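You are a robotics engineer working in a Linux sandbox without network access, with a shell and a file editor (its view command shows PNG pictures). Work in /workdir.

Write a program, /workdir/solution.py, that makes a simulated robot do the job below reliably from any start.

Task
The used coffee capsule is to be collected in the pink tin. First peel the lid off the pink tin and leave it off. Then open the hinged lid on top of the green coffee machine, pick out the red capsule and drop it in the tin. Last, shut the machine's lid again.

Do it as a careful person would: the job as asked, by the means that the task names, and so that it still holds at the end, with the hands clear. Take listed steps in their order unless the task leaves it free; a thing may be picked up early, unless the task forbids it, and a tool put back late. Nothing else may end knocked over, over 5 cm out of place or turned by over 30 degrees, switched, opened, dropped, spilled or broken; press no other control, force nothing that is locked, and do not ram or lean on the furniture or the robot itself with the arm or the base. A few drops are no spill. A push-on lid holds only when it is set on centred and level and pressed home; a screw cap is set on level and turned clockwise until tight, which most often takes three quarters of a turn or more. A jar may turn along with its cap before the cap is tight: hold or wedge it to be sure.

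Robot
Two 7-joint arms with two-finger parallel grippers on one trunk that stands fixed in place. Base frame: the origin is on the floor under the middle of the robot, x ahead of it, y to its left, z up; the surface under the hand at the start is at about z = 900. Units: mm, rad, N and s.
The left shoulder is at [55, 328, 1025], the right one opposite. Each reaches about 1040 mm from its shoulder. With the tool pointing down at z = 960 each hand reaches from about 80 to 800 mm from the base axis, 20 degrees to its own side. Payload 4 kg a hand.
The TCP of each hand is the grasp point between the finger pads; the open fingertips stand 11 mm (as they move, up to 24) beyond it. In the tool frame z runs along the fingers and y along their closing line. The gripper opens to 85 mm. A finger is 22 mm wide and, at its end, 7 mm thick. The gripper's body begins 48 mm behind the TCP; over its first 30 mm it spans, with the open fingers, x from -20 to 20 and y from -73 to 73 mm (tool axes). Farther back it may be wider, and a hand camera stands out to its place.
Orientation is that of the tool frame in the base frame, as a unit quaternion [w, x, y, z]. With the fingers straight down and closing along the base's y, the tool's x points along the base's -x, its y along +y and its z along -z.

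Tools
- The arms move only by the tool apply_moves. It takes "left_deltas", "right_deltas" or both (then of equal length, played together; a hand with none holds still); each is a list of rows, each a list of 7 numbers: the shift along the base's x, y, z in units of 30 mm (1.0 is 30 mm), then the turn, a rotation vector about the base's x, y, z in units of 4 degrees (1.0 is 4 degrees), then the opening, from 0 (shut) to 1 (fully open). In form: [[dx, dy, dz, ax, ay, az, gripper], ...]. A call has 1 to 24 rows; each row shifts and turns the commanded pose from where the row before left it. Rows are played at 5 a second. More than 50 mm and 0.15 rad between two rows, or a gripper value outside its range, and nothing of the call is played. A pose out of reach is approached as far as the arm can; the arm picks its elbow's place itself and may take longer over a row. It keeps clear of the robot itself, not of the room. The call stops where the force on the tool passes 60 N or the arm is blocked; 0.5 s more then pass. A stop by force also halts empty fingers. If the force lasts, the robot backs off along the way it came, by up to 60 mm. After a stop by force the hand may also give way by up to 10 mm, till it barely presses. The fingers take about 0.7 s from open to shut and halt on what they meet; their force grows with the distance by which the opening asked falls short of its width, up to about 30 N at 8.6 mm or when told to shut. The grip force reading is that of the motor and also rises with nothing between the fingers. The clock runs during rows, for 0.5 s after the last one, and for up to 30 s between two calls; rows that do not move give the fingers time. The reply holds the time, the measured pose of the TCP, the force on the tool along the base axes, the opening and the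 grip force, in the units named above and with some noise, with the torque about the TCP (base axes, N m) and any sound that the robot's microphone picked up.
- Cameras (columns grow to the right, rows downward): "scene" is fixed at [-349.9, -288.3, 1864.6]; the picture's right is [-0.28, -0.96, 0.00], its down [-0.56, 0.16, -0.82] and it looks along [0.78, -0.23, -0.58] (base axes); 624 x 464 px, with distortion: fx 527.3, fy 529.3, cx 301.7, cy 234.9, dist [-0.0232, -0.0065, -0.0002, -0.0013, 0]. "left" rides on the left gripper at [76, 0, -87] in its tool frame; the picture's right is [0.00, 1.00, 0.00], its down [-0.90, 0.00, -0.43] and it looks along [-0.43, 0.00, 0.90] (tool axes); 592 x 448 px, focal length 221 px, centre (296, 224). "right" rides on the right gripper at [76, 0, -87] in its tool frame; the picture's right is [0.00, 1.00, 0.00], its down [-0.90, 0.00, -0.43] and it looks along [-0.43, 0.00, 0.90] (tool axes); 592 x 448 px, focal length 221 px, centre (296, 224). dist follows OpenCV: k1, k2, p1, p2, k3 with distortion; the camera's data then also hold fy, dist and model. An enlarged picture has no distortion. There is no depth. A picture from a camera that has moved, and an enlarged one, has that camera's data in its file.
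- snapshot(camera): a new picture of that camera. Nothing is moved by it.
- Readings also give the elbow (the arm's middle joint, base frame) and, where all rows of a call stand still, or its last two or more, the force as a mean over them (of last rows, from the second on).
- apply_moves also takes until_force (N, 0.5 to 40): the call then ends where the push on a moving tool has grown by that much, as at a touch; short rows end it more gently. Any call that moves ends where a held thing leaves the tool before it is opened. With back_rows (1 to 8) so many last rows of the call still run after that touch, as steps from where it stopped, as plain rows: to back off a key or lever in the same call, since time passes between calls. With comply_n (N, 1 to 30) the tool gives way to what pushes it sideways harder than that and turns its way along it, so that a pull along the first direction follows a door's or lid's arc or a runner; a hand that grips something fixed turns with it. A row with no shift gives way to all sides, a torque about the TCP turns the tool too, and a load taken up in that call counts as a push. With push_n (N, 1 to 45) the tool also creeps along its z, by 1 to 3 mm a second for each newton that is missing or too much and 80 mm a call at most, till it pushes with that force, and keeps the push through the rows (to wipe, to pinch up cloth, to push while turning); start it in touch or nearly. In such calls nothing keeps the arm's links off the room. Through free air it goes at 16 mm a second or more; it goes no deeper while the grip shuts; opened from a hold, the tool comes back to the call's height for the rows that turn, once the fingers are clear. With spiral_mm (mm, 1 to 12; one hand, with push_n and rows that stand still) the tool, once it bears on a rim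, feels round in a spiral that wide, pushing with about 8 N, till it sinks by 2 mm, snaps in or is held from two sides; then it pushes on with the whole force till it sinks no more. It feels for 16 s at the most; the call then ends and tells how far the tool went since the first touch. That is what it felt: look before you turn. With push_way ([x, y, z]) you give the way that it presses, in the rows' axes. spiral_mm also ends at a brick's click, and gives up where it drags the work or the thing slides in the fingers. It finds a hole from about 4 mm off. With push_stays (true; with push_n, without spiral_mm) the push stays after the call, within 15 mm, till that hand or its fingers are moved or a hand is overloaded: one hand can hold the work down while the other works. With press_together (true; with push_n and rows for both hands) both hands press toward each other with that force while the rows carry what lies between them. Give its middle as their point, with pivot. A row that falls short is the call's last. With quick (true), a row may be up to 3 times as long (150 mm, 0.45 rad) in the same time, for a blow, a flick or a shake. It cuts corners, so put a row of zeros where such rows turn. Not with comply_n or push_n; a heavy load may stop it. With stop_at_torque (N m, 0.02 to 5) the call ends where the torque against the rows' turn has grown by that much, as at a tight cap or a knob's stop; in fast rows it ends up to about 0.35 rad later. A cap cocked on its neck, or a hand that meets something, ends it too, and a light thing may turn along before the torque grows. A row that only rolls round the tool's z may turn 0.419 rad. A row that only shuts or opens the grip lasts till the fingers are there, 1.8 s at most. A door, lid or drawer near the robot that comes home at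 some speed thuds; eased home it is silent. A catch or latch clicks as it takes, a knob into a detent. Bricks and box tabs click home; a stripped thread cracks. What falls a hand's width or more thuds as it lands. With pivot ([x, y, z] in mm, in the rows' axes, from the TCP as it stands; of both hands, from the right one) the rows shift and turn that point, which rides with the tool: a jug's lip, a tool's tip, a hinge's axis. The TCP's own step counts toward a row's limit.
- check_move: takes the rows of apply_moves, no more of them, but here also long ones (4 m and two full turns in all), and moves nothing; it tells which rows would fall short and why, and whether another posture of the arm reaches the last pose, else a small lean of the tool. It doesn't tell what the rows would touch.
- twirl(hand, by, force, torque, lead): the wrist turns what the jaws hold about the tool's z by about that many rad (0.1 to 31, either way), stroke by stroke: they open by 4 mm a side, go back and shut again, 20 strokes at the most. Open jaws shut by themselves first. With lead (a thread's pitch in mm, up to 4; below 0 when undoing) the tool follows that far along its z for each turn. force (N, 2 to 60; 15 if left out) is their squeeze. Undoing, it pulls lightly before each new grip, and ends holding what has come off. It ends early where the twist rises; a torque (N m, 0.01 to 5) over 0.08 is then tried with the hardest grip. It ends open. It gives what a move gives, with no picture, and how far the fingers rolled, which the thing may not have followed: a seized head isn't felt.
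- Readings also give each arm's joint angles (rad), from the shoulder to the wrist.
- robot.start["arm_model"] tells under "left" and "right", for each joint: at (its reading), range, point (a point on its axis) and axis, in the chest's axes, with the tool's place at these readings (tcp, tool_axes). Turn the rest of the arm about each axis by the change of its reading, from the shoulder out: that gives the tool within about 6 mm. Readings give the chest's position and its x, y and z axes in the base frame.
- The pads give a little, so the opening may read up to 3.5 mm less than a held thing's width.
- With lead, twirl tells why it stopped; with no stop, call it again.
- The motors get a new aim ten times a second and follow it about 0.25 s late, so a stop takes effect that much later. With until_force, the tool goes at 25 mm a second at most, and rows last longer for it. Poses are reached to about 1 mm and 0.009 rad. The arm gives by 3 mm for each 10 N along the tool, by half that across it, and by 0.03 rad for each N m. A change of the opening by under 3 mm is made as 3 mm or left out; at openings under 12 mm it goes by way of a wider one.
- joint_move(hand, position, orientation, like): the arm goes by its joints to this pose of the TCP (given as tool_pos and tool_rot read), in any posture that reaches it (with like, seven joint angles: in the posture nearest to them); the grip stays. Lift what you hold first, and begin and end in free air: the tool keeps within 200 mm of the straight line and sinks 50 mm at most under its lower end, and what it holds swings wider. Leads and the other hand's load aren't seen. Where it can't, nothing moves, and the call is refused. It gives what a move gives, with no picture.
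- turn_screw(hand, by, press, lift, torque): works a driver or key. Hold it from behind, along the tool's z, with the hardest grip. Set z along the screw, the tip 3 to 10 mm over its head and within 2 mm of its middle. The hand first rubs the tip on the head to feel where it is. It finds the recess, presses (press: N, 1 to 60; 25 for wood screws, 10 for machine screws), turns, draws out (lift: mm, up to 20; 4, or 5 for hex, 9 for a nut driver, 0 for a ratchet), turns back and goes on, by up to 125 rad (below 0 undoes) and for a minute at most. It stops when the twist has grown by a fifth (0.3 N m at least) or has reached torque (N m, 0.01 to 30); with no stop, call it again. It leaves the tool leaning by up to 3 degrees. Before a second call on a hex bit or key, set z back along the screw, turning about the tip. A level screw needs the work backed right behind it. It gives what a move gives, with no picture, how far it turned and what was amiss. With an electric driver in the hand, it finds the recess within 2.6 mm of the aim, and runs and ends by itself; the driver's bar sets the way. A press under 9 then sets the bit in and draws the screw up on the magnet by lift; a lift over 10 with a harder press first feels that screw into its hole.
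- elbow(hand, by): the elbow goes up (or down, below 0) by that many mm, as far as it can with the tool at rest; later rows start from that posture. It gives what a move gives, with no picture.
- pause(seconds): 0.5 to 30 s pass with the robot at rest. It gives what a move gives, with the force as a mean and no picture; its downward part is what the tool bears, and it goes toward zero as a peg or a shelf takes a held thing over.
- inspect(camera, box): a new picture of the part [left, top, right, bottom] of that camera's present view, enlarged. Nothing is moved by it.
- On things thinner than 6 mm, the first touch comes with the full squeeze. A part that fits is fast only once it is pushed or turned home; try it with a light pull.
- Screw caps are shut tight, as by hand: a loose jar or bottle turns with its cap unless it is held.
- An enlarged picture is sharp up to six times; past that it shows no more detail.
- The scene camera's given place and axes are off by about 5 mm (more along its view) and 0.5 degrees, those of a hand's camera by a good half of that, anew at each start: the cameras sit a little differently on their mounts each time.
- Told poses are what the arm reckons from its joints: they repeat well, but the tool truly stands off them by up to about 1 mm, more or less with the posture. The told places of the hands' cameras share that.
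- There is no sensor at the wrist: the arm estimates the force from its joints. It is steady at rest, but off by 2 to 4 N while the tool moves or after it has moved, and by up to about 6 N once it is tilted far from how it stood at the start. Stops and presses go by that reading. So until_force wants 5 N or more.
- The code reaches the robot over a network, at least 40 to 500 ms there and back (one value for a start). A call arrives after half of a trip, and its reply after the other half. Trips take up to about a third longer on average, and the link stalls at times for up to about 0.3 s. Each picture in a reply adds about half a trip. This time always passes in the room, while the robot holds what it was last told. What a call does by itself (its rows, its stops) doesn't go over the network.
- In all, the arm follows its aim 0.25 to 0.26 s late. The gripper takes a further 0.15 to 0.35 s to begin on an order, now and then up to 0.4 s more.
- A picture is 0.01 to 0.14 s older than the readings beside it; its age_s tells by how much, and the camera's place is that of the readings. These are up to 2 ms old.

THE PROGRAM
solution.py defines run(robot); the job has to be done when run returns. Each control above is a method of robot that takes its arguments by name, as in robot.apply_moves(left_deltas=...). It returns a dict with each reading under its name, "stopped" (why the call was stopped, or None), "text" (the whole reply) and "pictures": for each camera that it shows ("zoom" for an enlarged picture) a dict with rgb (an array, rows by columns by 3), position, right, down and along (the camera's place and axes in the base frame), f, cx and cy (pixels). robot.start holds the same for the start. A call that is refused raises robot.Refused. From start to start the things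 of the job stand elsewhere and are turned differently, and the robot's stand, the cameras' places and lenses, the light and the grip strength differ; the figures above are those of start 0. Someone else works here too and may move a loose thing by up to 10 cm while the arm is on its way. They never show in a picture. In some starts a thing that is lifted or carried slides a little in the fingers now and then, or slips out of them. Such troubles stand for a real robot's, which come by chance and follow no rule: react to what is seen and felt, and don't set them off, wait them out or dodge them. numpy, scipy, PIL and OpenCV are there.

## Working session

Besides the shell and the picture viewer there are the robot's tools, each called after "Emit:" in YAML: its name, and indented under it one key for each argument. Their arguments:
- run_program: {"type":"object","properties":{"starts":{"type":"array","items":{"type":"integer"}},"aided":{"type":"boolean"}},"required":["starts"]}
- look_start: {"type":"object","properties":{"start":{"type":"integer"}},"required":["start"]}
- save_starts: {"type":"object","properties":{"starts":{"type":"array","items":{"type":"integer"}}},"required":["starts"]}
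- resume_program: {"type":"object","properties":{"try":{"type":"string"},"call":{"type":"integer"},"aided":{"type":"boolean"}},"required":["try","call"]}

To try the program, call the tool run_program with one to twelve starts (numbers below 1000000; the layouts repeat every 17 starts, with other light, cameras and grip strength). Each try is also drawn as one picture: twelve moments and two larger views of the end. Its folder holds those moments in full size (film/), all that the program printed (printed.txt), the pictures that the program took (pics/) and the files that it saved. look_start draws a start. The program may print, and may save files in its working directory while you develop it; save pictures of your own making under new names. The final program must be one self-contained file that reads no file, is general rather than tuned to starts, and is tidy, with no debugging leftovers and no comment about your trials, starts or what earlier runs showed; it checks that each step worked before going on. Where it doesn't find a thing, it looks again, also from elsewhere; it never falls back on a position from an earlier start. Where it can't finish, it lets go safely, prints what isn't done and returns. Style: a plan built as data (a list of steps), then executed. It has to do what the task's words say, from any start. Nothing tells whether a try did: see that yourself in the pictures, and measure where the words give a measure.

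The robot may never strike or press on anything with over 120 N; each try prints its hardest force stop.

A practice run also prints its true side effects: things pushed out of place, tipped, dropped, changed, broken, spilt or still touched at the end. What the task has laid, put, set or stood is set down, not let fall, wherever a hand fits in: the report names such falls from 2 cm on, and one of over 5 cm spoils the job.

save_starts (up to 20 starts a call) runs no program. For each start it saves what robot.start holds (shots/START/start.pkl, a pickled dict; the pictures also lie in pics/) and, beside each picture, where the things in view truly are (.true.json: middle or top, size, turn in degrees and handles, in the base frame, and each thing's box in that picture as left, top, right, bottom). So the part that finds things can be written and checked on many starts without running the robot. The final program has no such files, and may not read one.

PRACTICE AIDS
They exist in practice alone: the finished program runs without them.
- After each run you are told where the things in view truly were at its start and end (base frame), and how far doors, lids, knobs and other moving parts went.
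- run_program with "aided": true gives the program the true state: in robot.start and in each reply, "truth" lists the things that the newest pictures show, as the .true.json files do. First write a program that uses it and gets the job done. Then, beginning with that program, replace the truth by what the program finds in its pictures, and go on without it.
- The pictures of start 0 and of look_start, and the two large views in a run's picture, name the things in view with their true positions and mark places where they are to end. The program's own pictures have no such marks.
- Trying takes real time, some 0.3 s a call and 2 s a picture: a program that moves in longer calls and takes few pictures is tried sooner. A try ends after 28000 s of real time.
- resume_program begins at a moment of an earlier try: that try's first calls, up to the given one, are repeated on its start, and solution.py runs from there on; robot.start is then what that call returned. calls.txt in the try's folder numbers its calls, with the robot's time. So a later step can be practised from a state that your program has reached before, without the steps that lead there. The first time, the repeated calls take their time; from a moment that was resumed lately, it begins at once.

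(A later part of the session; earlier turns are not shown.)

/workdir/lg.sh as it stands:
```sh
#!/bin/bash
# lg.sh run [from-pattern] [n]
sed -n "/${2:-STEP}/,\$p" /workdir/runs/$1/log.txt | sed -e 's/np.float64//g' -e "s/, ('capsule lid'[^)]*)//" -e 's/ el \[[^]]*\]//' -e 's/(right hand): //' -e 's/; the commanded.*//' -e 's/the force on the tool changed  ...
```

```bash
cd /workdir && ./lg.sh 027_start52 "STEP pick the" 9 190; ./lg.sh 027_start57 "STEP pick the" 8 190; ./lg.sh 027_start56 "STEP pick the" 32 190
```

```text
STEP pick the capsule
 62 r 120.4 [ 733.1 -582.4 1104.4] F [-4.2 0.6 1.7] w 47.5 q [-2.5 -1.2 -1.6 1.7 0.4 -0.3 -1.6] 
 63 r 122.0 [ 733.1 -582.3 1104.3] F [-3.1 0.1 1.5] w 47.5 q [-2.5 -1.2 -1.6 1.7 0.4 -0.3 -1.6] stopped in row 4 TOUCH
 64 r 122.9 [ 733.1 -582.3 1104.3] F [-3. 0. 0.9] w 47.5 q [-2.5 -1.2 -1.6 1.7 0.4 -0.3 -1.6] 
 65 r 124.3 [ 733. -582.8 1104.8] F [-2.5 1.3 -1.5] w 25.6 q [-2.5 -1.2 -1.6 1.7 0.4 -0.3 -1.6] 
 66 r 126.0 [ 733.5 -582.7 1122.8] F [-3.9 0.9 -1.4] w 25.6 q [-2.5 -1.1 -1.6 1.7 0.4 -0.3 -1.6] 
 67 r 128.1 [ 664.1 -511.4 1133.3] F [-3.6 -0.6 -1.5] w 25.6 q [-2.2 -1.1 -1.5 1.9 0.4 -0.2 -1.5] 
 68 r 129.0 [ 664.5 -511.4 1133. ] F [-3.1 -0.4 -1.3] w 25.6 q [-2.2 -1.1 -1.5 1.9 0.4 -0.2 -1.5] 
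STEP carry the capsule to the tin
STEP pick the capsule
 70 r 139.0 [ 778.3 -532.4 1103.9] F [ 0.4 -0.7 0. ] w 47.9 q [-0.3 0.8 -0.5 1.6 2.2 1.2 -2.2] 
 71 r 141.1 [ 778.3 -532.4 1099.3] F [ 1.9 -2.1 2.1] w 39.9 q [-0.3 0.8 -0.5 1.6 2.2 1.2 -2.2] stopped in row 7 TOUCH
 72 r 142.9 [ 778.5 -532.1 1099.1] F [ 1.6 -1.8 1.6] w 46.9 q [-0.3 0.8 -0.5 1.6 2.2 1.2 -2.3] stopped in row 5 TOUCH
 73 r 143.8 [ 778.3 -532.1 1099.3] F [ 0.9 -0.9 0.3] w 46.9 q [-0.3 0.8 -0.5 1.6 2.2 1.2 -2.3] 
 74 r 145.3 [ 778.5 -531.9 1099.6] F [ 1.7 -0.3 0.2] w 26.1 q [-0.3 0.8 -0.5 1.6 2.2 1.2 -2.3] 
 75 r 147.0 [ 778.4 -531.6 1117.5] F [ 0.9 -1.2 -0.3] w 26.1 q [-0.3 0.8 -0.5 1.6 2.1 1.2 -2.2] 
 76 r 149.1 [ 709.5 -460.4 1128. ] F [-0.2 -1.5 -1.1] w 26.1 q [-0.2 0.6 -0.6 1.8 2. 1.4 -2.3] 
STEP pick the capsule
 61 r 135.8 [ 773.7 -532.5 1104.1] F [-2.2 0. 2.8] w 47.6 q [-0.2 0.7 -0.4 1.6 2.1 1.2 -2.3] 
 62 r 138.3 [ 773.7 -532.5 1097. ] F [-1.4 0.2 5.1] w 47.6 q [-0.2 0.8 -0.4 1.6 2.1 1.2 -2.3] stopped in row 8 TOUCH
 63 r 140.0 [ 773.6 -532.5 1096.8] F [-1.3 0.2 10.4] w 47.6 q [-0.2 0.8 -0.4 1.6 2.1 1.2 -2.3] 
 64 r 141.1 [ 773.6 -532.5 1096.8] F [-1.4 0.1 10.5] w 47.6 q [-0.2 0.8 -0.4 1.6 2.1 1.2 -2.3] 
 65 r 142.9 [ 773.2 -532. 1097.2] F [-1.8 0.2 9.7] w 26.5 q [-0.2 0.8 -0.4 1.6 2.1 1.2 -2.3] 
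 66 r 144.9 [ 773.6 -532.1 1108.3] F [-1.2 0.7 2.2] w 26.5 q [-0.2 0.7 -0.4 1.6 2.1 1.2 -2.3] 
 67 r 146.2 [ 742.5 -498.4 1113.1] F [-0.7 -1.3 3.1] w 0.0 q [-0.1 0.7 -0.4 1.7 2.1 1.3 -2.3] stopped in row 4 the held thing left the tool
PRINT Could not pick the capsule: stopped in row 4 the held thing left the tool
 68 r 148.0 [ 742.9 -498.4 1113.1] F [-0.1 -1.6 3.5] w 23.9 q [-0.1 0.7 -0.4 1.7 2.1 1.3 -2.3] 
 69 r 149.1 [ 742.9 -498.4 1113.1] F [-0.2 -1.6 3.5] w 23.9 q [-0.1 0.7 -0.4 1.7 2.1 1.3 -2.3] 
 70 r 151.4 [ 681.6 -432.8 1122.5] F [-2. -0.6 3.7] w 23.9 q [-0. 0.6 -0.4 1.8 1.9 1.4 -2.4] 
 71 r 152.4 [ 681.8 -432.8 1122.3] F [-2. -0.5 3.6] w 23.9 q [-0. 0.6 -0.4 1.8 1.9 1.4 -2.4] 
 72 r 157.1 [ 371. -381.3 1188.9] F [0.7 0.2 1.5] w 23.9 q [-0.1 -0.2 0.1 1.7 0. 1.4 -0. ] 
 73 r 158.4 [ 371. -380.7 1189.8] F [0. 0. 0.8] w 23.9 q [-0.1 -0.2 0. 1.7 0. 1.4 -0. ] 
STEP find the capsule
 74 r 162.0 [ 689.7 -438.6 1200.9] F [-1.8 -0.2 3.9] w 46.7 q [-0. 0.4 -0.4 1.7 1.7 1.2 -2. ] 
 75 r 164.4 [ 713.8 -465.8 1115.5] F [-1.7 0.2 2.8] w 46.7 q [-0. 0.6 -0.3 1.8 2. 1.3 -2.4] 
 look 15 sight_capsule [('tea tin', [438.0, -553.0, 956.0], 28.0, 0), ('lid', [248.0, -554.0, 909.0], 28.0, 0), (' coffee capsule', [785.0, -541.0, 1085.0], -152.0, 104)]
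STEP pick the capsule
 77 r 170.3 [ 785.7 -542.8 1104.1] F [-1.6 0.2 5.1] w 46.7 q [-0.1 0.7 -0.3 1.6 2.1 1.1 -2.3] 
 78 r 173.2 [ 785.6 -542.2 1096.6] F [-0.6 -0.1 6. ] w 46.7 q [-0.1 0.8 -0.2 1.6 2.1 1.1 -2.3] stopped in row 8 TOUCH
 79 r 175.3 [ 785.6 -542.2 1096.5] F [-0.5 0. 6.2] w 46.7 q [-0.1 0.8 -0.2 1.6 2.1 1.1 -2.3] stopped in row 4 TOUCH
 80 r 176.4 [ 785.6 -542.2 1096.6] F [-0.5 0.1 5.9] w 46.7 q [-0.1 0.8 -0.2 1.6 2.1 1.1 -2.3] 
 81 r 177.8 [ 785.7 -542.1 1097.5] F [-0.7 0. 6.1] w 33.1 q [-0.1 0.8 -0.2 1.6 2.1 1.1 -2.3] 
 82 r 179.7 [ 785.3 -542.5 1115. ] F [-2.2 0.9 2. ] w 33.1 q [-0.1 0.7 -0.3 1.5 2.1 1.1 -2.3] 
 83 r 182.2 [ 718. -469.4 1125.9] F [-1. 0.3 3.4] w 33.1 q [-0. 0.6 -0.3 1.7 2. 1.2 -2.3] 
 84 r 183.2 [ 718.1 -469.7 1125.7] F [-1. 0.3 3.4] w 33.1 q [-0. 0.6 -0.3 1.7 2. 1.2 -2.3] 
STEP carry the capsule to the tin
 85 r 187.0 [ 442.3 -555.6 1075.4] F [ 0.1 -0.4 0.7] w 33.1 q [-1.3 0.2 -0.9 1.7 0.2 1. -0.2] 
STEP see that the tin is beneath it
 look 16 aim_capsule [('tea tin', [438.0, -553.0, 956.0], 28.0, 0), ('lid', [248.0, -554.0, 909.0], 28.0, 0), (' coffee capsule', [431.0, -548.0, 1071.0], -89.0, 40)]
```

```bash
cd /workdir && wc -l core.py && sed -n 1,330p core.py
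```

```text
1054 core.py
"""Collect the coffee machine's used capsule in the pink tin.

The right hand finds everything with its camera and does the work; the left hand holds the tin while
its lid is peeled off. Lengths are in mm, angles in rad and forces in N. The plan is at the end.
"""
import itertools
from collections import Counter, namedtuple
from contextlib import suppress
from functools import cached_property

import cv2
import numpy as np
from scipy.ndimage import map_coordinates
from scipy.spatial.transform import Rotation

rad = np.radians
UP = np.array([0., 0., 1.])

WORKTOP = 900.
RIM = WORKTOP + 113        # height of the tin's rim
HOVER = RIM + 30           # an upright hand clears the tin here and still fits under a wall shelf
WIDE, AJAR = 85., 47.      # openings of the jaws

# What the jaws read when they hold each thing.
WIDTHS = {'lid': (78, 84), 'tin': (70, 77), 'knob': (19, 28), 'capsule': (15, 40)}

# The machine's own axes start on the worktop under the hinge of its lid (the flap); x points to its front.
HINGE = np.array([0., 0., 229.])
KNOB = np.array([143.5, 0., 203.])
SEAT = np.array([49., 0., 187.])
FLAP_OPEN = rad(92)


class Setback(Exception):
    """A step did not work."""


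def require(condition, complaint):
    if not condition:
        raise Setback(complaint)


# ------------------------------------------------------------------------------------------ geometry

Pose = namedtuple('Pose', 'place axes')
Square = namedtuple('Square', 'place yaw')


def heading(angle):
    return np.array([np.cos(angle), np.sin(angle), 0.])


def bearing(vector):
    return np.arctan2(vector[1], vector[0])


def wrap(angle, period=2 * np.pi):
    return (angle + period / 2) % period - period / 2


def rotation(vector):
    return Rotation.from_rotvec(vector).as_matrix()


def at_height(point, z):
    return np.array([point[0], point[1], z], float)


def distance(a, b):
    """Level distance."""
    return np.linalg.norm(a[..., :2] - b[..., :2], axis=-1)


def gap(point, a, b):
    """Level distance of a point from the line between a and b."""
    line = (b - a)[:2]
    share = np.clip((point - a)[:2] @ line / max(line @ line, 1e-6), 0, 1)
    return distance(a + share * (b - a), point)


def differ(a, b, length, angle):
    return distance(a.place, b.place) > length or abs(a.yaw - b.yaw) > angle


def attitude(yaw, pitch=0.):
    """Tool axes: the fingers swung from straight down toward yaw by pitch, the camera on that side."""
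    x = heading(yaw) * np.cos(pitch) + UP * np.sin(pitch)
    z = heading(yaw) * np.sin(pitch) - UP * np.cos(pitch)
    return np.stack([x, np.cross(z, x), z], 1)


def lattice(*spans):
    """All combinations of the given coordinates, one in each row."""
    return np.stack(np.meshgrid(*spans, indexing='ij'), -1).reshape(-1, len(spans)).astype(float)


def level_grid(centre, reach, step, z):
    span = np.arange(-reach, reach + step / 2, step)
    return lattice(centre[0] + span, centre[1] + span, [z]).reshape(len(span), len(span), 3)


# ------------------------------------------------------------------------------------------ pictures

def gripper_parts(width):
    """Convex parts of the gripper in tool axes."""
    y = width / 2
    tip = np.interp(width, (0, 35, 60, 77, 85), (25, 24, 20, 15, 12))
    pad = lattice((-12, 12), (y - 1, y + 9), (tip, tip - 40))
    link = np.vstack([lattice((-15, 15), (y - 2, y + 20), [tip - 38]), lattice((-20, 20), (6, 50 + y / 2), [-78])])
    palm = lattice((-38, 38), (-40, 40), (-63, -80))
    return [pad, link, pad * [1, -1, 1], link * [1, -1, 1], palm]


class View:
    """A picture from the hand's camera, with the geometry to measure in it."""

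    def __init__(self, picture, pose, width, offset):
        self.picture, self.pose, self.width = picture, pose, width
        self.eye = picture['position'] + pose.axes @ offset
        self.axes = np.array([picture['right'], picture['down'], picture['along']])
        self.focal, self.centre = picture['f'], np.array([picture['cx'], picture['cy']])
        self.rgb = picture['rgb'].astype(np.float32)
        self.log = np.log(cv2.GaussianBlur(self.rgb, (0, 0), .7) + 8)
        self.seen = 1 - self.silhouette(part @ pose.axes.T + pose.place for part in gripper_parts(width))

    @cached_property
    def tint(self):
        """Log red, green and blue against the prevailing colour, which takes out the light's cast."""
        return np.moveaxis(self.log - np.median(self.log[::4, ::4][self.seen[::4, ::4] > 0], 0), 2, 0)

    def project(self, points):
        local = (points - self.eye) @ self.axes.T
        return local[..., :2] / np.maximum(local[..., 2:], 5) * self.focal + self.centre

    def on_level(self, pixel, z):
        ray = np.append((pixel - self.centre) / self.focal, 1) @ self.axes
        return self.eye + ray * (z - self.eye[2]) / ray[2]

    def silhouette(self, solids):
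        mask = np.zeros(self.rgb.shape[:2], np.uint8)
        for solid in solids:
            cv2.fillConvexPoly(mask, cv2.convexHull(np.int32(np.round(self.project(solid) * 8))), 1, shift=3)
        return mask

    def sample(self, image, points):
        """What an image of this view holds at a 2-D array of points in the room."""
        return cv2.remap(np.float32(image), np.float32(self.project(points)), None, cv2.INTER_LINEAR)


def ramp(x, low, high):
    return np.clip((x - low) / (high - low), 0, 1)


def smooth(image, sigma):
    return cv2.GaussianBlur(np.float32(image), (0, 0), sigma)


def pink(view):
    r, g, b = view.tint
    return ramp((r + b) / 2 - g, .08, .2) * ramp(b - g, .08, .2) * ramp(r - g, 1.2, .9)


def steel(view):
    r, g, _ = view.tint
    return ramp(g, -.15, -.45) * ramp(r - g, .15, 0)


def green(view):
    r, g, b = view.tint
    return ramp(.85 * g - r, .08, .2) * ramp(g - (r + b) / 2, .02, .09) * ramp(g, .25, 0)


def red(view):
    r, g, b = np.moveaxis(view.log, 2, 0)
    return ramp(r - np.maximum(g, b), .8, 1.2)


def camera_offset(views):
    """How far the camera sits from its told place (tool axes), by where the open fingers' edges show."""
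    y = views[0].width / 2
    edges = [((11, y + 6.2, 8.9), (11, y + 1.2, 8.9), 5), ((8.5, y, 11), (-8.5, y, 11), 10),
             ((-11, y, 7.5), (-11, y, -20), 14), ((11, y + 6.6, 0), (11, y + 6.6, 8), 4)]
    lines = [(np.linspace(*edge) * [1, side, 1], side) for edge in edges for side in (1, -1)]
    points = np.vstack([line for line, _ in lines])
    along = np.vstack([side * np.gradient(line, axis=0) for line, side in lines])
    grey = np.median([np.sqrt(view.rgb.mean(2) + 4) for view in views], 0)

    def pixels(local):
        return views[0].project(local @ views[0].pose.axes.T + views[0].pose.place)

    def brightness(uv):
        return map_coordinates(grey, [uv[..., 1], uv[..., 0]], order=1, mode='nearest')

    tangent = pixels(points + along) - pixels(points)
    outward = tangent[:, ::-1] * [1, -1] / np.linalg.norm(tangent, axis=1, keepdims=True)
    offset = np.zeros(3)
    for step, count, blur in ((1, 11, 1.8), (.3, 4, 1), (.1, 4, .8)):
        offsets = offset + lattice(*[np.arange(-count, count + 1) * step] * 3)
        uv = pixels(points - offsets[:, None])
        contrast = np.tanh((brightness(uv - outward * blur) - brightness(uv + outward * blur)) / 2.5).mean(1)
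        offset = offsets[contrast.argmax()]
    require(contrast.max() > .35, 'the fingers do not show clearly enough to place the camera')
    return offset


def overlay(views, tone, grid):
    """Mean of a tone over the views that show each point of the grid."""
    seen = np.array([view.sample(view.seen, grid) for view in views])
    tones = np.array([view.sample(tone(view), grid) for view in views])
    return (tones * seen).sum(0) / np.maximum(seen.sum(0), min(len(views), 1.5))


def peaks(heat, places, floor, apart, count=3):
    """The best places by their heat, some way apart from each other."""
    heat, places, found = heat.ravel().copy(), places.reshape(heat.size, -1), []
    while len(found) < count and heat.max() > floor:
        found.append(places[heat.argmax()])
        heat[distance(places, found[-1]) < apart] = floor
    return found


def red_patch(view, centre, reach):
    """The reddest capsule-sized patch within reach of a point, on its level: how red (0 to 1), and its middle."""
    grid = level_grid(centre, reach + 24, 2, centre[2])
    tone = view.sample(red(view), grid)
    fill = cv2.blur(tone, (11, 11)) * (distance(grid, centre) <= reach)
    weights = tone * (distance(grid, grid.reshape(-1, 3)[fill.argmax()]) < 26) + 1e-9
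    return fill.max(), np.average(grid, (0, 1), weights)


def red_spots(views, grid):
    """How clearly at least two of the views show a lone, capsule-sized red spot at each point of a 3 mm grid."""
    tones = [view.sample(red(view) * view.seen, grid) for view in views]
    return np.sort([cv2.blur(tone, (7, 7)) - 2 * cv2.blur(tone, (27, 27)) for tone in tones], 0)[-2]


# ------------------------------------------------------------------------------------------- the tin

# The tin's top as seen from above: half its width, its corner radius, how far down the sides that face
# the camera add to its outline, its tone and the least share of it that has this tone.
Outline = namedtuple('Outline', 'half corner skirt tone fill')
LID = Outline(38.2, 15., 14., pink, .6)
MOUTH = Outline(35.3, 12., 0., steel, .25)


def rounded_square(half, corner):
    """Points on the outline of a square with round corners, and their normals."""
    run = np.linspace(-1, 1, 8) * (half - corner)
    normals = np.array([heading(angle) for angle in rad([0] * 8 + [25, 65])])
    points = np.array([(half - corner, y, 0) for y in [*run, run[-1], run[-1]]]) + corner * normals
    quarters = [rotation(UP * k * np.pi / 2).T for k in range(4)]
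    return np.vstack([points @ q for q in quarters]), np.vstack([normals @ q for q in quarters])


def outline_contrast(view, outline, guesses, blur):
    """How well each guess (x, y, yaw, extra half width) lies on edges in the picture."""
    points, normals = rounded_square(outline.half, outline.corner)
    turns = rotation(guesses[:, 2:3] * UP).transpose(0, 2, 1)
    normals = normals @ turns
    points = points @ turns + guesses[:, None, :3] * [1, 1, 0] + UP * RIM + normals * guesses[:, None, 3:]
    facing = ((view.eye - points) * normals).sum(2, keepdims=True) > 0
    points = points - UP * outline.skirt * facing
    step = view.sample(view.log, points + normals * blur) - view.sample(view.log, points - normals * blur)
    light = step.mean(2)
    strength = np.sqrt(light ** 2 + 4 * ((step - light[..., None]) ** 2).sum(2))
    seen = view.sample(view.seen, points + normals * blur)
    return (np.tanh(strength / .5) * seen + .3 * (1 - seen)).mean(1)


def refine_square(view, outline, guess):
    for step, blur in ((2.5, 3), (.8, 1.5), (.25, 1)):
        span = np.arange(-3, 4) * step
        guesses = guess + lattice(span, span, span / 45, span[1:-1] if step < 1 else [0])
        guess = guesses[outline_contrast(view, outline, guesses, blur).argmax()]
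    return outline_contrast(view, outline, guess[None], 2.5)[0], guess


def find_square(view, outline, expected, reach):
    """The tin's top within reach of where it is expected, or None."""
    grid = level_grid(expected.place, reach + 30, 4, RIM)
    fill = cv2.blur(view.sample(outline.tone(view) * view.seen, grid), (15, 15))
    places = grid[(fill > outline.fill) & (distance(grid, expected.place) < reach)][:, :2]
    if not len(places):
        return None
    guesses = np.array([np.c_[places, np.tile([yaw, 0], (len(places), 1))] for yaw in rad(np.arange(0, 90, 9))])
    scores = np.array([outline_contrast(view, outline, batch, 3.5) for batch in guesses])
    contrast, best = max((refine_square(view, outline, guess) for guess in peaks(scores, guesses, 0, 15)),
                         key=lambda fit: fit[0])
    if contrast < .68:
        return None
    return Square(at_height(best, WORKTOP), expected.yaw + wrap(best[2] - expected.yaw, np.pi / 2))


def likely_tops(views, outline, centre):
    """Places where a patch of the tin's tone and size lines up between the views at the tin's height."""
    grid = level_grid(centre, 800, 5, RIM)
    tone = overlay(views, outline.tone, grid)
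    tops = peaks(cv2.blur(tone, (14, 14)) - cv2.blur(tone, (30, 30)), grid, .15, 90)
    return [at_height(top, WORKTOP) for top in tops]


class Worktop:
    """Map of the bare worktop: its grain lines up between views only where nothing stands on it."""

    REACH, STEP = 750, 3

    def __init__(self, views, centre, tin):
        self.grid = level_grid(centre, self.REACH, self.STEP, WORKTOP)
        hull = np.array([tin + 58 * heading(a) + UP * z for a in rad(np.arange(0, 360, 30)) for z in (0, 116)])
        layers, behind_tin = [], False
        for view in views:
            colour, hidden = view.sample(view.log, self.grid), view.silhouette([hull])
            grain = np.tanh((smooth(colour.mean(2), .8) - smooth(colour.mean(2), 3)) / .03)
            seen = cv2.erode(view.sample(view.seen * (1 - hidden), self.grid), np.ones((7, 7))) > .99
            layers.append((grain, seen, colour[..., 2] - colour[..., 0]))
            behind_tin = behind_tin | (view.sample(view.seen * hidden, self.grid) > 0)
        matches, blueness, shown = 0, 0, False
        for (a, seen_a, blue_a), (b, seen_b, blue_b) in itertools.combinations(layers, 2):
            both = seen_a & seen_b
            power = np.sqrt(smooth(a * a * both, 5) * smooth(b * b * both, 5) + 1e-4)
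            match = both & (smooth(a * b * both, 5) > .6 * power)
            matches, blueness, shown = matches + match, blueness + match * (blue_a + blue_b) / 2, shown | both
        flat, blueness = matches > 0, blueness / np.maximum(matches, 1)
        # Saucers and a sink's rim are nearly flat too, but paler than the wood around them.
        pale = blueness - smooth(blueness, 20) / np.maximum(smooth(flat, 20), 1e-3) > .09
        bare = flat & ~(pale & (distance(self.grid, tin) > 130)) | behind_tin & ~shown
        bare = cv2.morphologyEx(np.uint8(bare), cv2.MORPH_CLOSE, np.ones((5, 5)))
        self.room = cv2.distanceTransform(bare, cv2.DIST_L2, 5) * self.STEP
        self.red_things = cv2.dilate(np.uint8(overlay(views, red, self.grid) > .3), np.ones((15, 15))) > 0
```

```bash
cd /workdir && sed -n 330,720p core.py
```

```text
    def clearance(self, places):
        """Distance to the nearest thing or edge."""
        cells = (np.atleast_2d(places) - self.grid[0, 0])[:, :2] / self.STEP
        return map_coordinates(self.room, cells.T, order=1)

    def free_places(self, clearance):
        return list(self.grid[::6, ::6][self.room[::6, ::6] > clearance])


# --------------------------------------------------------------------------------------- the machine
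# A machine's state is (x, y, the way its front faces, the angle of its flap).

def prism(back, front, half, nose, low, high):
    """Corners of an upright block with a round nose."""
    bend = rad(np.arange(-90, 91, 22.5))
    side = np.sign(bend) * (half - nose) + nose * np.sin(bend)
    plan = [(back, -half), *zip(front - nose + nose * np.cos(bend), side), (back, half)]
    return np.array([(x, y, z) for x, y in plan for z in (low, high)], float)


HOUSING = [prism(-97, 88, 54, 50, 0, 172), prism(-97, 0, 54, 2, 172, 227), prism(60, 116, 35, 18, 145, 172)]
FLAP = prism(0, 119, 54.5, 54, 175, 227)
BALL = KNOB + [(x, r * np.cos(a), r * np.sin(a)) for x, r in ((-10, 10.3), (-3, 12.8), (4, 10.3), (7.5, 4.5))
               for a in rad(np.arange(0, 360, 22.5))]
# Boxes that the hand keeps out of, by two corners: housing, raised flap, spout and cup stand.
BULK = np.array([[(-170, -56, 0), (90, 56, 172)], [(-170, -56, 0), (30, 56, 390)],
                 [(0, -37, 143), (121, 37, 172)], [(0, -40, 0), (156, 40, 41)]])


def on_machine(points, state):
    return np.asarray(points) @ rotation(UP * state[2]).T + at_height(state, WORKTOP)


def room_to_machine(points, state):
    local = (points - at_height(state, WORKTOP)) @ rotation(UP * state[2])
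    return np.min([np.maximum(low - local, local - high).max(-1) for low, high in BULK], 0)


def on_flap(points, state):
    return on_machine((points - HINGE) @ rotation([0, -state[3], 0]).T + HINGE, state)


def machine_solids(state):
    return [on_machine(block, state) for block in HOUSING] + [on_flap(FLAP, state)]


def fit_machine(views, state, steps, free_flap=False):
    """Climb, in ever shorter steps, to the state whose outline covers the most green. Returns score and state."""
    layers = [(view, np.float32((2 * green(view) - 1) * view.seen)) for view in views]

    def score(guess, knob_weight):
        return sum(cv2.sumElems(evidence * view.silhouette(machine_solids(guess)))[0]
                   - knob_weight * evidence[view.silhouette([on_flap(BALL, guess)]) > 0].sum()
                   for view, evidence in layers)

    for step in steps:
        ahead, aside = heading(state[2])[:2], heading(state[2] + np.pi / 2)[:2]
        moves = [[*ahead, 0, 0], [*aside, 0, 0], [*-aside, 1 / KNOB[0], 0], [0, 0, .01, 0]] + [[0, 0, 0, .01]] * free_flap
        moves = step * np.vstack([moves, np.negative(moves)])
        knob_weight = 1 if step > 2 else 4
        top = score(state, knob_weight)
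        while max(scores := [score(state + move, knob_weight) for move in moves]) > top:
            state, top = state + moves[np.argmax(scores)], max(scores)
    return top, state


def shows_machine(view, state):
    inside = view.silhouette(machine_solids(state)) * view.seen > 0
    return inside.sum() > 1500 and green(view)[inside].mean() > .65


def spot_machine(view):
    """The rough state of the shut machine, from the large green patches of a view, or None."""
    _, _, stats, centres = cv2.connectedComponentsWithStats(np.uint8(cv2.blur(green(view) * view.seen, (9, 9)) > .6))
    fits = []
    for centre in centres[1:][stats[1:, cv2.CC_STAT_AREA] > 1500]:
        middle = view.on_level(centre, WORKTOP + 140)
        if (middle - view.eye) @ view.axes[2] > 0 and distance(middle, view.eye) < 1200:
            fits += [fit_machine([view], np.array([*middle[:2], bearing(view.eye - middle) + turn, 0]), (20, 10, 5))
                     for turn in rad(np.arange(-120, 121, 40))]
    state = max(fits, key=lambda fit: fit[0])[1] if fits else None
    return state if fits and shows_machine(view, state) else None


# ----------------------------------------------------------------------------------------- the hands

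class Hand:
    """One arm with its jaws and its camera."""

    def __init__(self, robot, side):
        self.robot, self.side = robot, side
        self.shoulder = np.add(robot.start['arm_model'][side]['point'][1], robot.start['chest position'])
        self.opening, self.load, self.sounds, self.camera_offset = WIDE, None, '', np.zeros(3)
        self.read(robot.start)
        self.aim = self.pose

    def read(self, reply):
        w, x, y, z = reply[f'{self.side}_tool_rot']
        self.pose = Pose(np.array(reply[f'{self.side}_tool_pos']), Rotation.from_quat([x, y, z, w]).as_matrix())
        self.width = reply[f'{self.side}_gripper_width']
        self.force = np.array(reply[f'{self.side}_wrist_force'])
        self.sounds += str(reply.get('heard') or '')
        return reply['stopped']

    def play(self, poses, step, turn, **options):
        """Run through the poses in straight lines, by so many mm and rad a row. Returns why it stopped early."""
        rows = []
        for pose in poses:
            shift, spin = pose.place - self.aim.place, Rotation.from_matrix(pose.axes @ self.aim.axes.T).as_rotvec()
            count = int(max(np.linalg.norm(shift) / step, np.linalg.norm(spin) / turn)) + 1
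            row = [*(shift / 30 / count), *(np.degrees(spin) / 4 / count), self.opening / WIDE]
            rows += [[float(value) for value in row]] * count
            self.aim = pose
        for first in range(0, len(rows), 24):
            stopped = self.read(self.robot.apply_moves(**{f'{self.side}_deltas': rows[first:first + 24]}, **options))
            if stopped:
                self.aim = self.pose
                return stopped
        return None

    def follow(self, poses, step=30, turn=.1):
        stopped = self.play(poses, step, turn)
        require(not stopped, stopped)
        if np.linalg.norm(self.pose.place - self.aim.place) > 15:
            self.aim = self.pose
            raise Setback(f'the {self.side} hand fell short of its aim')

    def go(self, place, axes=None, opening=None, **pace):
        self.opening = self.opening if opening is None else opening
        self.follow([Pose(place, self.aim.axes if axes is None else axes)], **pace)

    def shift(self, vector, **pace):
        self.go(self.aim.place + vector, **pace)

    def rise_to(self, z, **pace):
        self.go(at_height(self.aim.place, z), **pace)

    def press_to(self, place, force, step):
        """Go straight to a place, or until the push grows by that force. Returns whether it was stopped."""
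        start, axes = self.aim
        line = place - start
        stopped = self.play([Pose(place, axes)], step, .1, until_force=force)
        if stopped:
            self.aim = Pose(start + line * ((self.pose.place - start) @ line) / max(line @ line, 1e-6), axes)
        return bool(stopped)

    def feel_to(self, place, force=8, step=5):
        """Go to a place or until a touch holds the hand back for good. Returns the distance left."""
        for _ in range(3):
            before = self.pose.place
            if not self.press_to(place, force, step) or np.linalg.norm(self.pose.place - before) < 1.5:
                break
        return np.linalg.norm(self.pose.place - place)

    def lower_to(self, z, step=4):
        return self.feel_to(at_height(self.aim.place, z), 6, step)

    def swing(self, place, axes, posture):
        x, y, z, w = Rotation.from_matrix(axes).as_quat().tolist()
        stopped = self.read(self.robot.joint_move(hand=self.side, position=place.tolist(), orientation=[w, x, y, z],
                                                  like=[float(angle) for angle in posture]))
        self.aim = self.pose if stopped else Pose(place, axes)
        require(not stopped, stopped)

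    def around(self, turn, radius, z):
        """A place by its bearing and distance from the shoulder."""
        return at_height(self.shoulder + radius * heading(turn), z)

    def draw_in(self):
        """Bring an upright hand near the shoulder, where it is free to rise."""
        if distance(self.aim.place, self.shoulder) > 320 and self.aim.axes[2, 2] < -.7:
            self.go(self.around(bearing(self.aim.place - self.shoulder), 290, self.aim.place[2]))

    def lookout(self, turn, pitch=rad(20)):
        """A pose in free air near the shoulder, with a wide view of the worktop."""
        return Pose(self.around(turn, 310, WORKTOP + 290), attitude(turn, pitch))

    def settle(self, turn):
        """Swing to a lookout, with all joints far from their limits."""
        self.swing(*self.lookout(turn), [turn if self.side == 'right' else -turn, -.3, 0, 1.7, 0, 1.4, 0])

    def grip(self, thing):
        self.load, self.opening = thing, 0
        for _ in range(2):
            if not self.play([self.aim], 1, 1):
                break
        require(self.holds(thing), f'the {self.side} jaws read {self.width} mm on the {thing}')

    def holds(self, thing):
        low, high = WIDTHS[thing]
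        return self.load == thing and low < self.width < high

    def release(self, by=24):
        self.load = None
        self.go(self.aim.place, opening=min(WIDE, self.width + by))

    def look(self):
        return View(self.robot.snapshot(camera=self.side)['pictures'][self.side], self.pose, self.width, self.camera_offset)

    def calibrate(self, views):
        """Correct the camera's place by views taken with open jaws, and return them corrected."""
        self.camera_offset = self.camera_offset + camera_offset(views)
        return [View(view.picture, view.pose, view.width, self.camera_offset) for view in views]


# ------------------------------------------------------------------------------------------- the job

class Job:
    """What is known of the room, and the steps of the plan. A step that did not work raises Setback."""

    def __init__(self, robot):
        self.left, self.right = Hand(robot, 'left'), Hand(robot, 'right')
        self.machine = None
        self.worktop, self.sweeps = None, 0
        self.tin = None            # where the tin stands
        self.home = None           # where it stood when it was first taken
        self.lidded = True
        self.grip_side = 0.        # from the tin's yaw to the heading of the hands that hold it
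        self.station = None        # where the tin is to stand while its lid is peeled
        self.bad_stations = []
        self.left_way_out = []     # poses that lead the left hand back from the tin
        self.tin_glow = 0.         # how red the bottom of the empty tin looks
        self.capsule = None        # its middle, with the tool axes in which to grip it
        self.in_hand = None        # its middle in the axes of the hand that holds it
        self.search_views = []
        self.collected = False

    # Looking around

    def find_machine(self):
        hand = self.right
        hand.draw_in()
        for turn in rad([-45, 10, -100, 60]):
            hand.swing(hand.around(turn, 430, WORKTOP + 310), attitude(turn, rad(60)), [turn, -.2, 0, 2, 0, .3, 0])
            self.machine = spot_machine(hand.look())
            if self.machine is not None:
                return
        raise Setback('no green machine is in view')

    def sweep(self):
        """Views of the worktop around the right shoulder; each sweep stands and reaches a little differently."""
        hand, views = self.right, []
        wider = self.sweeps % 4 * 12
        self.sweeps += 1
        hand.draw_in()
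        for turn in rad(np.arange(-110 - wider / 2, 16 + 2 * wider, 25)):
            hand.go(*hand.lookout(turn, rad(20 + wider / 3)), None if hand.load else WIDE, step=40, turn=.13)
            views.append(hand.look())
        return views

    def can_look_at(self, place):
        return 150 < distance(place, self.right.shoulder) < 650 and distance(place, on_machine(KNOB, self.machine)) > 130

    def find_tin(self):
        views = self.right.calibrate(self.sweep())
        for place in likely_tops(views, LID, self.right.shoulder):
            if self.can_look_at(place) and self.sight_tin(Square(place, 0.), [LID]):
                self.worktop = Worktop(views, self.right.shoulder, place)
                return
        raise Setback('no pink tin is in view')

    def sight_tin(self, guess, outlines):
        """Look for the tin from above a guessed place. Returns the view if it was found."""
        hand = self.right
        turn = bearing(guess.place - hand.shoulder)
        hand.go(at_height(guess.place - 45 * heading(turn), RIM + 62), attitude(turn, rad(20)),
                None if hand.load else WIDE, step=25)
        view = hand.look()
        for outline in outlines:
            if found := find_square(view, outline, guess, 150):
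                self.tin, self.lidded = found, outline is LID
                return view
        return None

    def tin_guesses(self, outlines):
        """Where to look: where the tin was left, around that place, and wherever a new sweep suggests."""
        place, yaw = self.tin
        yield self.tin
        for k in range(4):
            yield Square(place + 80 * heading(bearing(self.right.shoulder - place) + k * np.pi / 2), yaw)
        views = self.sweep()
        for outline in outlines:
            yield from (Square(top, yaw) for top in likely_tops(views, outline, self.right.shoulder))

    def locate_tin(self, outlines=(LID, MOUTH)):
        """See where the tin stands now, and return the view. Where someone else has put it, it is to stay."""
        last = self.tin
        for guess in self.tin_guesses(outlines):
            view = self.can_look_at(guess.place) and self.sight_tin(guess, outlines)
            if view and distance(self.tin.place, last.place) > 15:
                view = self.can_look_at(self.tin.place) and self.sight_tin(self.tin, outlines)
            if view:
                if self.home and distance(self.tin.place, last.place) > 40:
                    self.home = self.tin
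                return view
        self.tin = last
        raise Setback('the tin is not in view')

    def hover_over_tin(self, outline):
        self.right.go(at_height(self.tin.place, RIM + 23), attitude(self.tin.yaw + self.grip_side), WIDE)
        found = find_square(self.right.look(), outline, self.tin, 25)
        require(found, 'the tin is not under the hand as expected')
        self.tin, self.lidded = found, outline is LID

    # Peeling the tin

    def left_can_hold(self, place, turn):
        """Whether the left arm can lie toward the tin along this heading, clear of the right arm and the machine."""
        left, right = self.left.shoulder, self.right.shoulder
        for wrist in (place - 300 * heading(turn), place - 400 * heading(turn)):
            if not (wrist[0] > right[0] + 100 and 350 < distance(wrist, left) < 675
                    and abs(wrap(turn - bearing(wrist - left))) < rad(75)
                    and min(gap(right, left, wrist), gap(right, wrist, place)) > 150
                    and gap(on_machine([120, 0, 0], self.machine), wrist, place) > 170):
                return False
        return not any(distance(place, bad) < 40 and abs(wrap(turn - bad_turn)) < rad(20)
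                       for bad, bad_turn in self.bad_stations)

    def choose_station(self):
        """The least shift and twist of the tin after which both hands can take it."""
        start, options = self.tin.place, []
        room = min(55, self.worktop.clearance(start)[0] - 3)
        for place in [start] + self.worktop.free_places(72):
            if 190 < distance(place, self.right.shoulder) < 620 and self.worktop.clearance(np.linspace(start, place)).min() > room:
                options += [(distance(place, start) + 1.5 * abs(twist), place, rad(twist)) for twist in range(-45, 46, 15)]
        for _, place, twist in sorted(options, key=lambda option: option[0]):
            for side in np.arange(4) * np.pi / 2:
                if self.left_can_hold(place, self.tin.yaw + twist + side):
                    self.station, self.grip_side = Square(place, self.tin.yaw + twist), side
                    return
        raise Setback('there is no place where both hands can hold the tin')

    def grip_tin(self, thing, z):
        """Straddle the tin from above. The jaws barely clear the lid, so a finger that lands on it is moved aside."""
        hand, axes = self.right, attitude(self.tin.yaw + self.grip_side)
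        for aside in (0, 2.5, -2.5):
            hand.go(at_height(self.tin.place + aside * axes[:, 1], RIM + 23), axes)
            if hand.lower_to(z) < 3:
                hand.grip(thing)
                self.tin = Square(at_height(hand.aim.place, WORKTOP), self.tin.yaw)
                return
            hand.rise_to(RIM + 23)
        raise Setback('the fingers land on top of the tin')

    def carry_tin(self, target):
        """Move the held tin just clear of the worktop and set it down."""
        hand, z = self.right, self.right.aim.place[2]
        try:
            hand.shift(UP * 7, step=3)
            hand.go(at_height(target.place, z + 7), attitude(target.yaw + self.grip_side), step=15, turn=.06)
            hand.lower_to(z if self.lidded else z - 3)
        finally:
            twist = wrap(bearing(hand.aim.axes[:, 0]) - self.grip_side - self.tin.yaw)
            self.tin = Square(at_height(hand.aim.place, WORKTOP), self.tin.yaw + twist)
        require(hand.holds(hand.load), 'the tin has slipped')

    def take_tin(self):
        self.choose_station()
        self.hover_over_tin(LID)
        self.grip_tin('lid', RIM)
        self.home = self.home or self.tin
        if differ(self.tin, self.station, 8, rad(7)):
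            self.carry_tin(self.station)

    def hold_tin(self):
        hand, turn = self.left, self.tin.yaw + self.grip_side
        axes = attitude(turn, rad(68))
        grip = at_height(self.tin.place - 15 * heading(turn), WORKTOP + 45)
        far, near = grip - 110 * axes[:, 2] + UP * 30, grip - 65 * axes[:, 2]
        self.bad_stations.append((self.tin.place, turn))
        hand.swing(far, axes, [-bearing(grip - hand.shoulder), .8, 0, 1.5, 0, -.4, 0])
        self.left_way_out = [Pose(near, axes), Pose(far, axes)]
        hand.go(near, opening=WIDE)
        require(hand.feel_to(grip, step=6) < 4, 'the left hand met something on its way to the tin')
        hand.grip('tin')
        self.bad_stations.pop()

    def peel_lid(self):
        """Lever one side of the lid up about the opposite edge, then lift it off."""
        hand = self.right
        place, axes = hand.aim
        edge = at_height(place, RIM) - 40 * axes[:, 1]
        tilt = rotation(-axes[:, 0] * rad(5))
        hand.go(edge + tilt @ (place - edge), tilt @ axes, turn=.015)
        hand.go(at_height(place, HOVER), axes, step=4)
        require(hand.holds('lid') and abs(hand.force[2]) < 12, 'the lid has not come off')

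    def resting_places(self):
        """Free places near the tin and the robot, off the left arm's line and off the tin's way home; best first."""
        tin, shoulder = self.tin.place, self.right.shoulder
```

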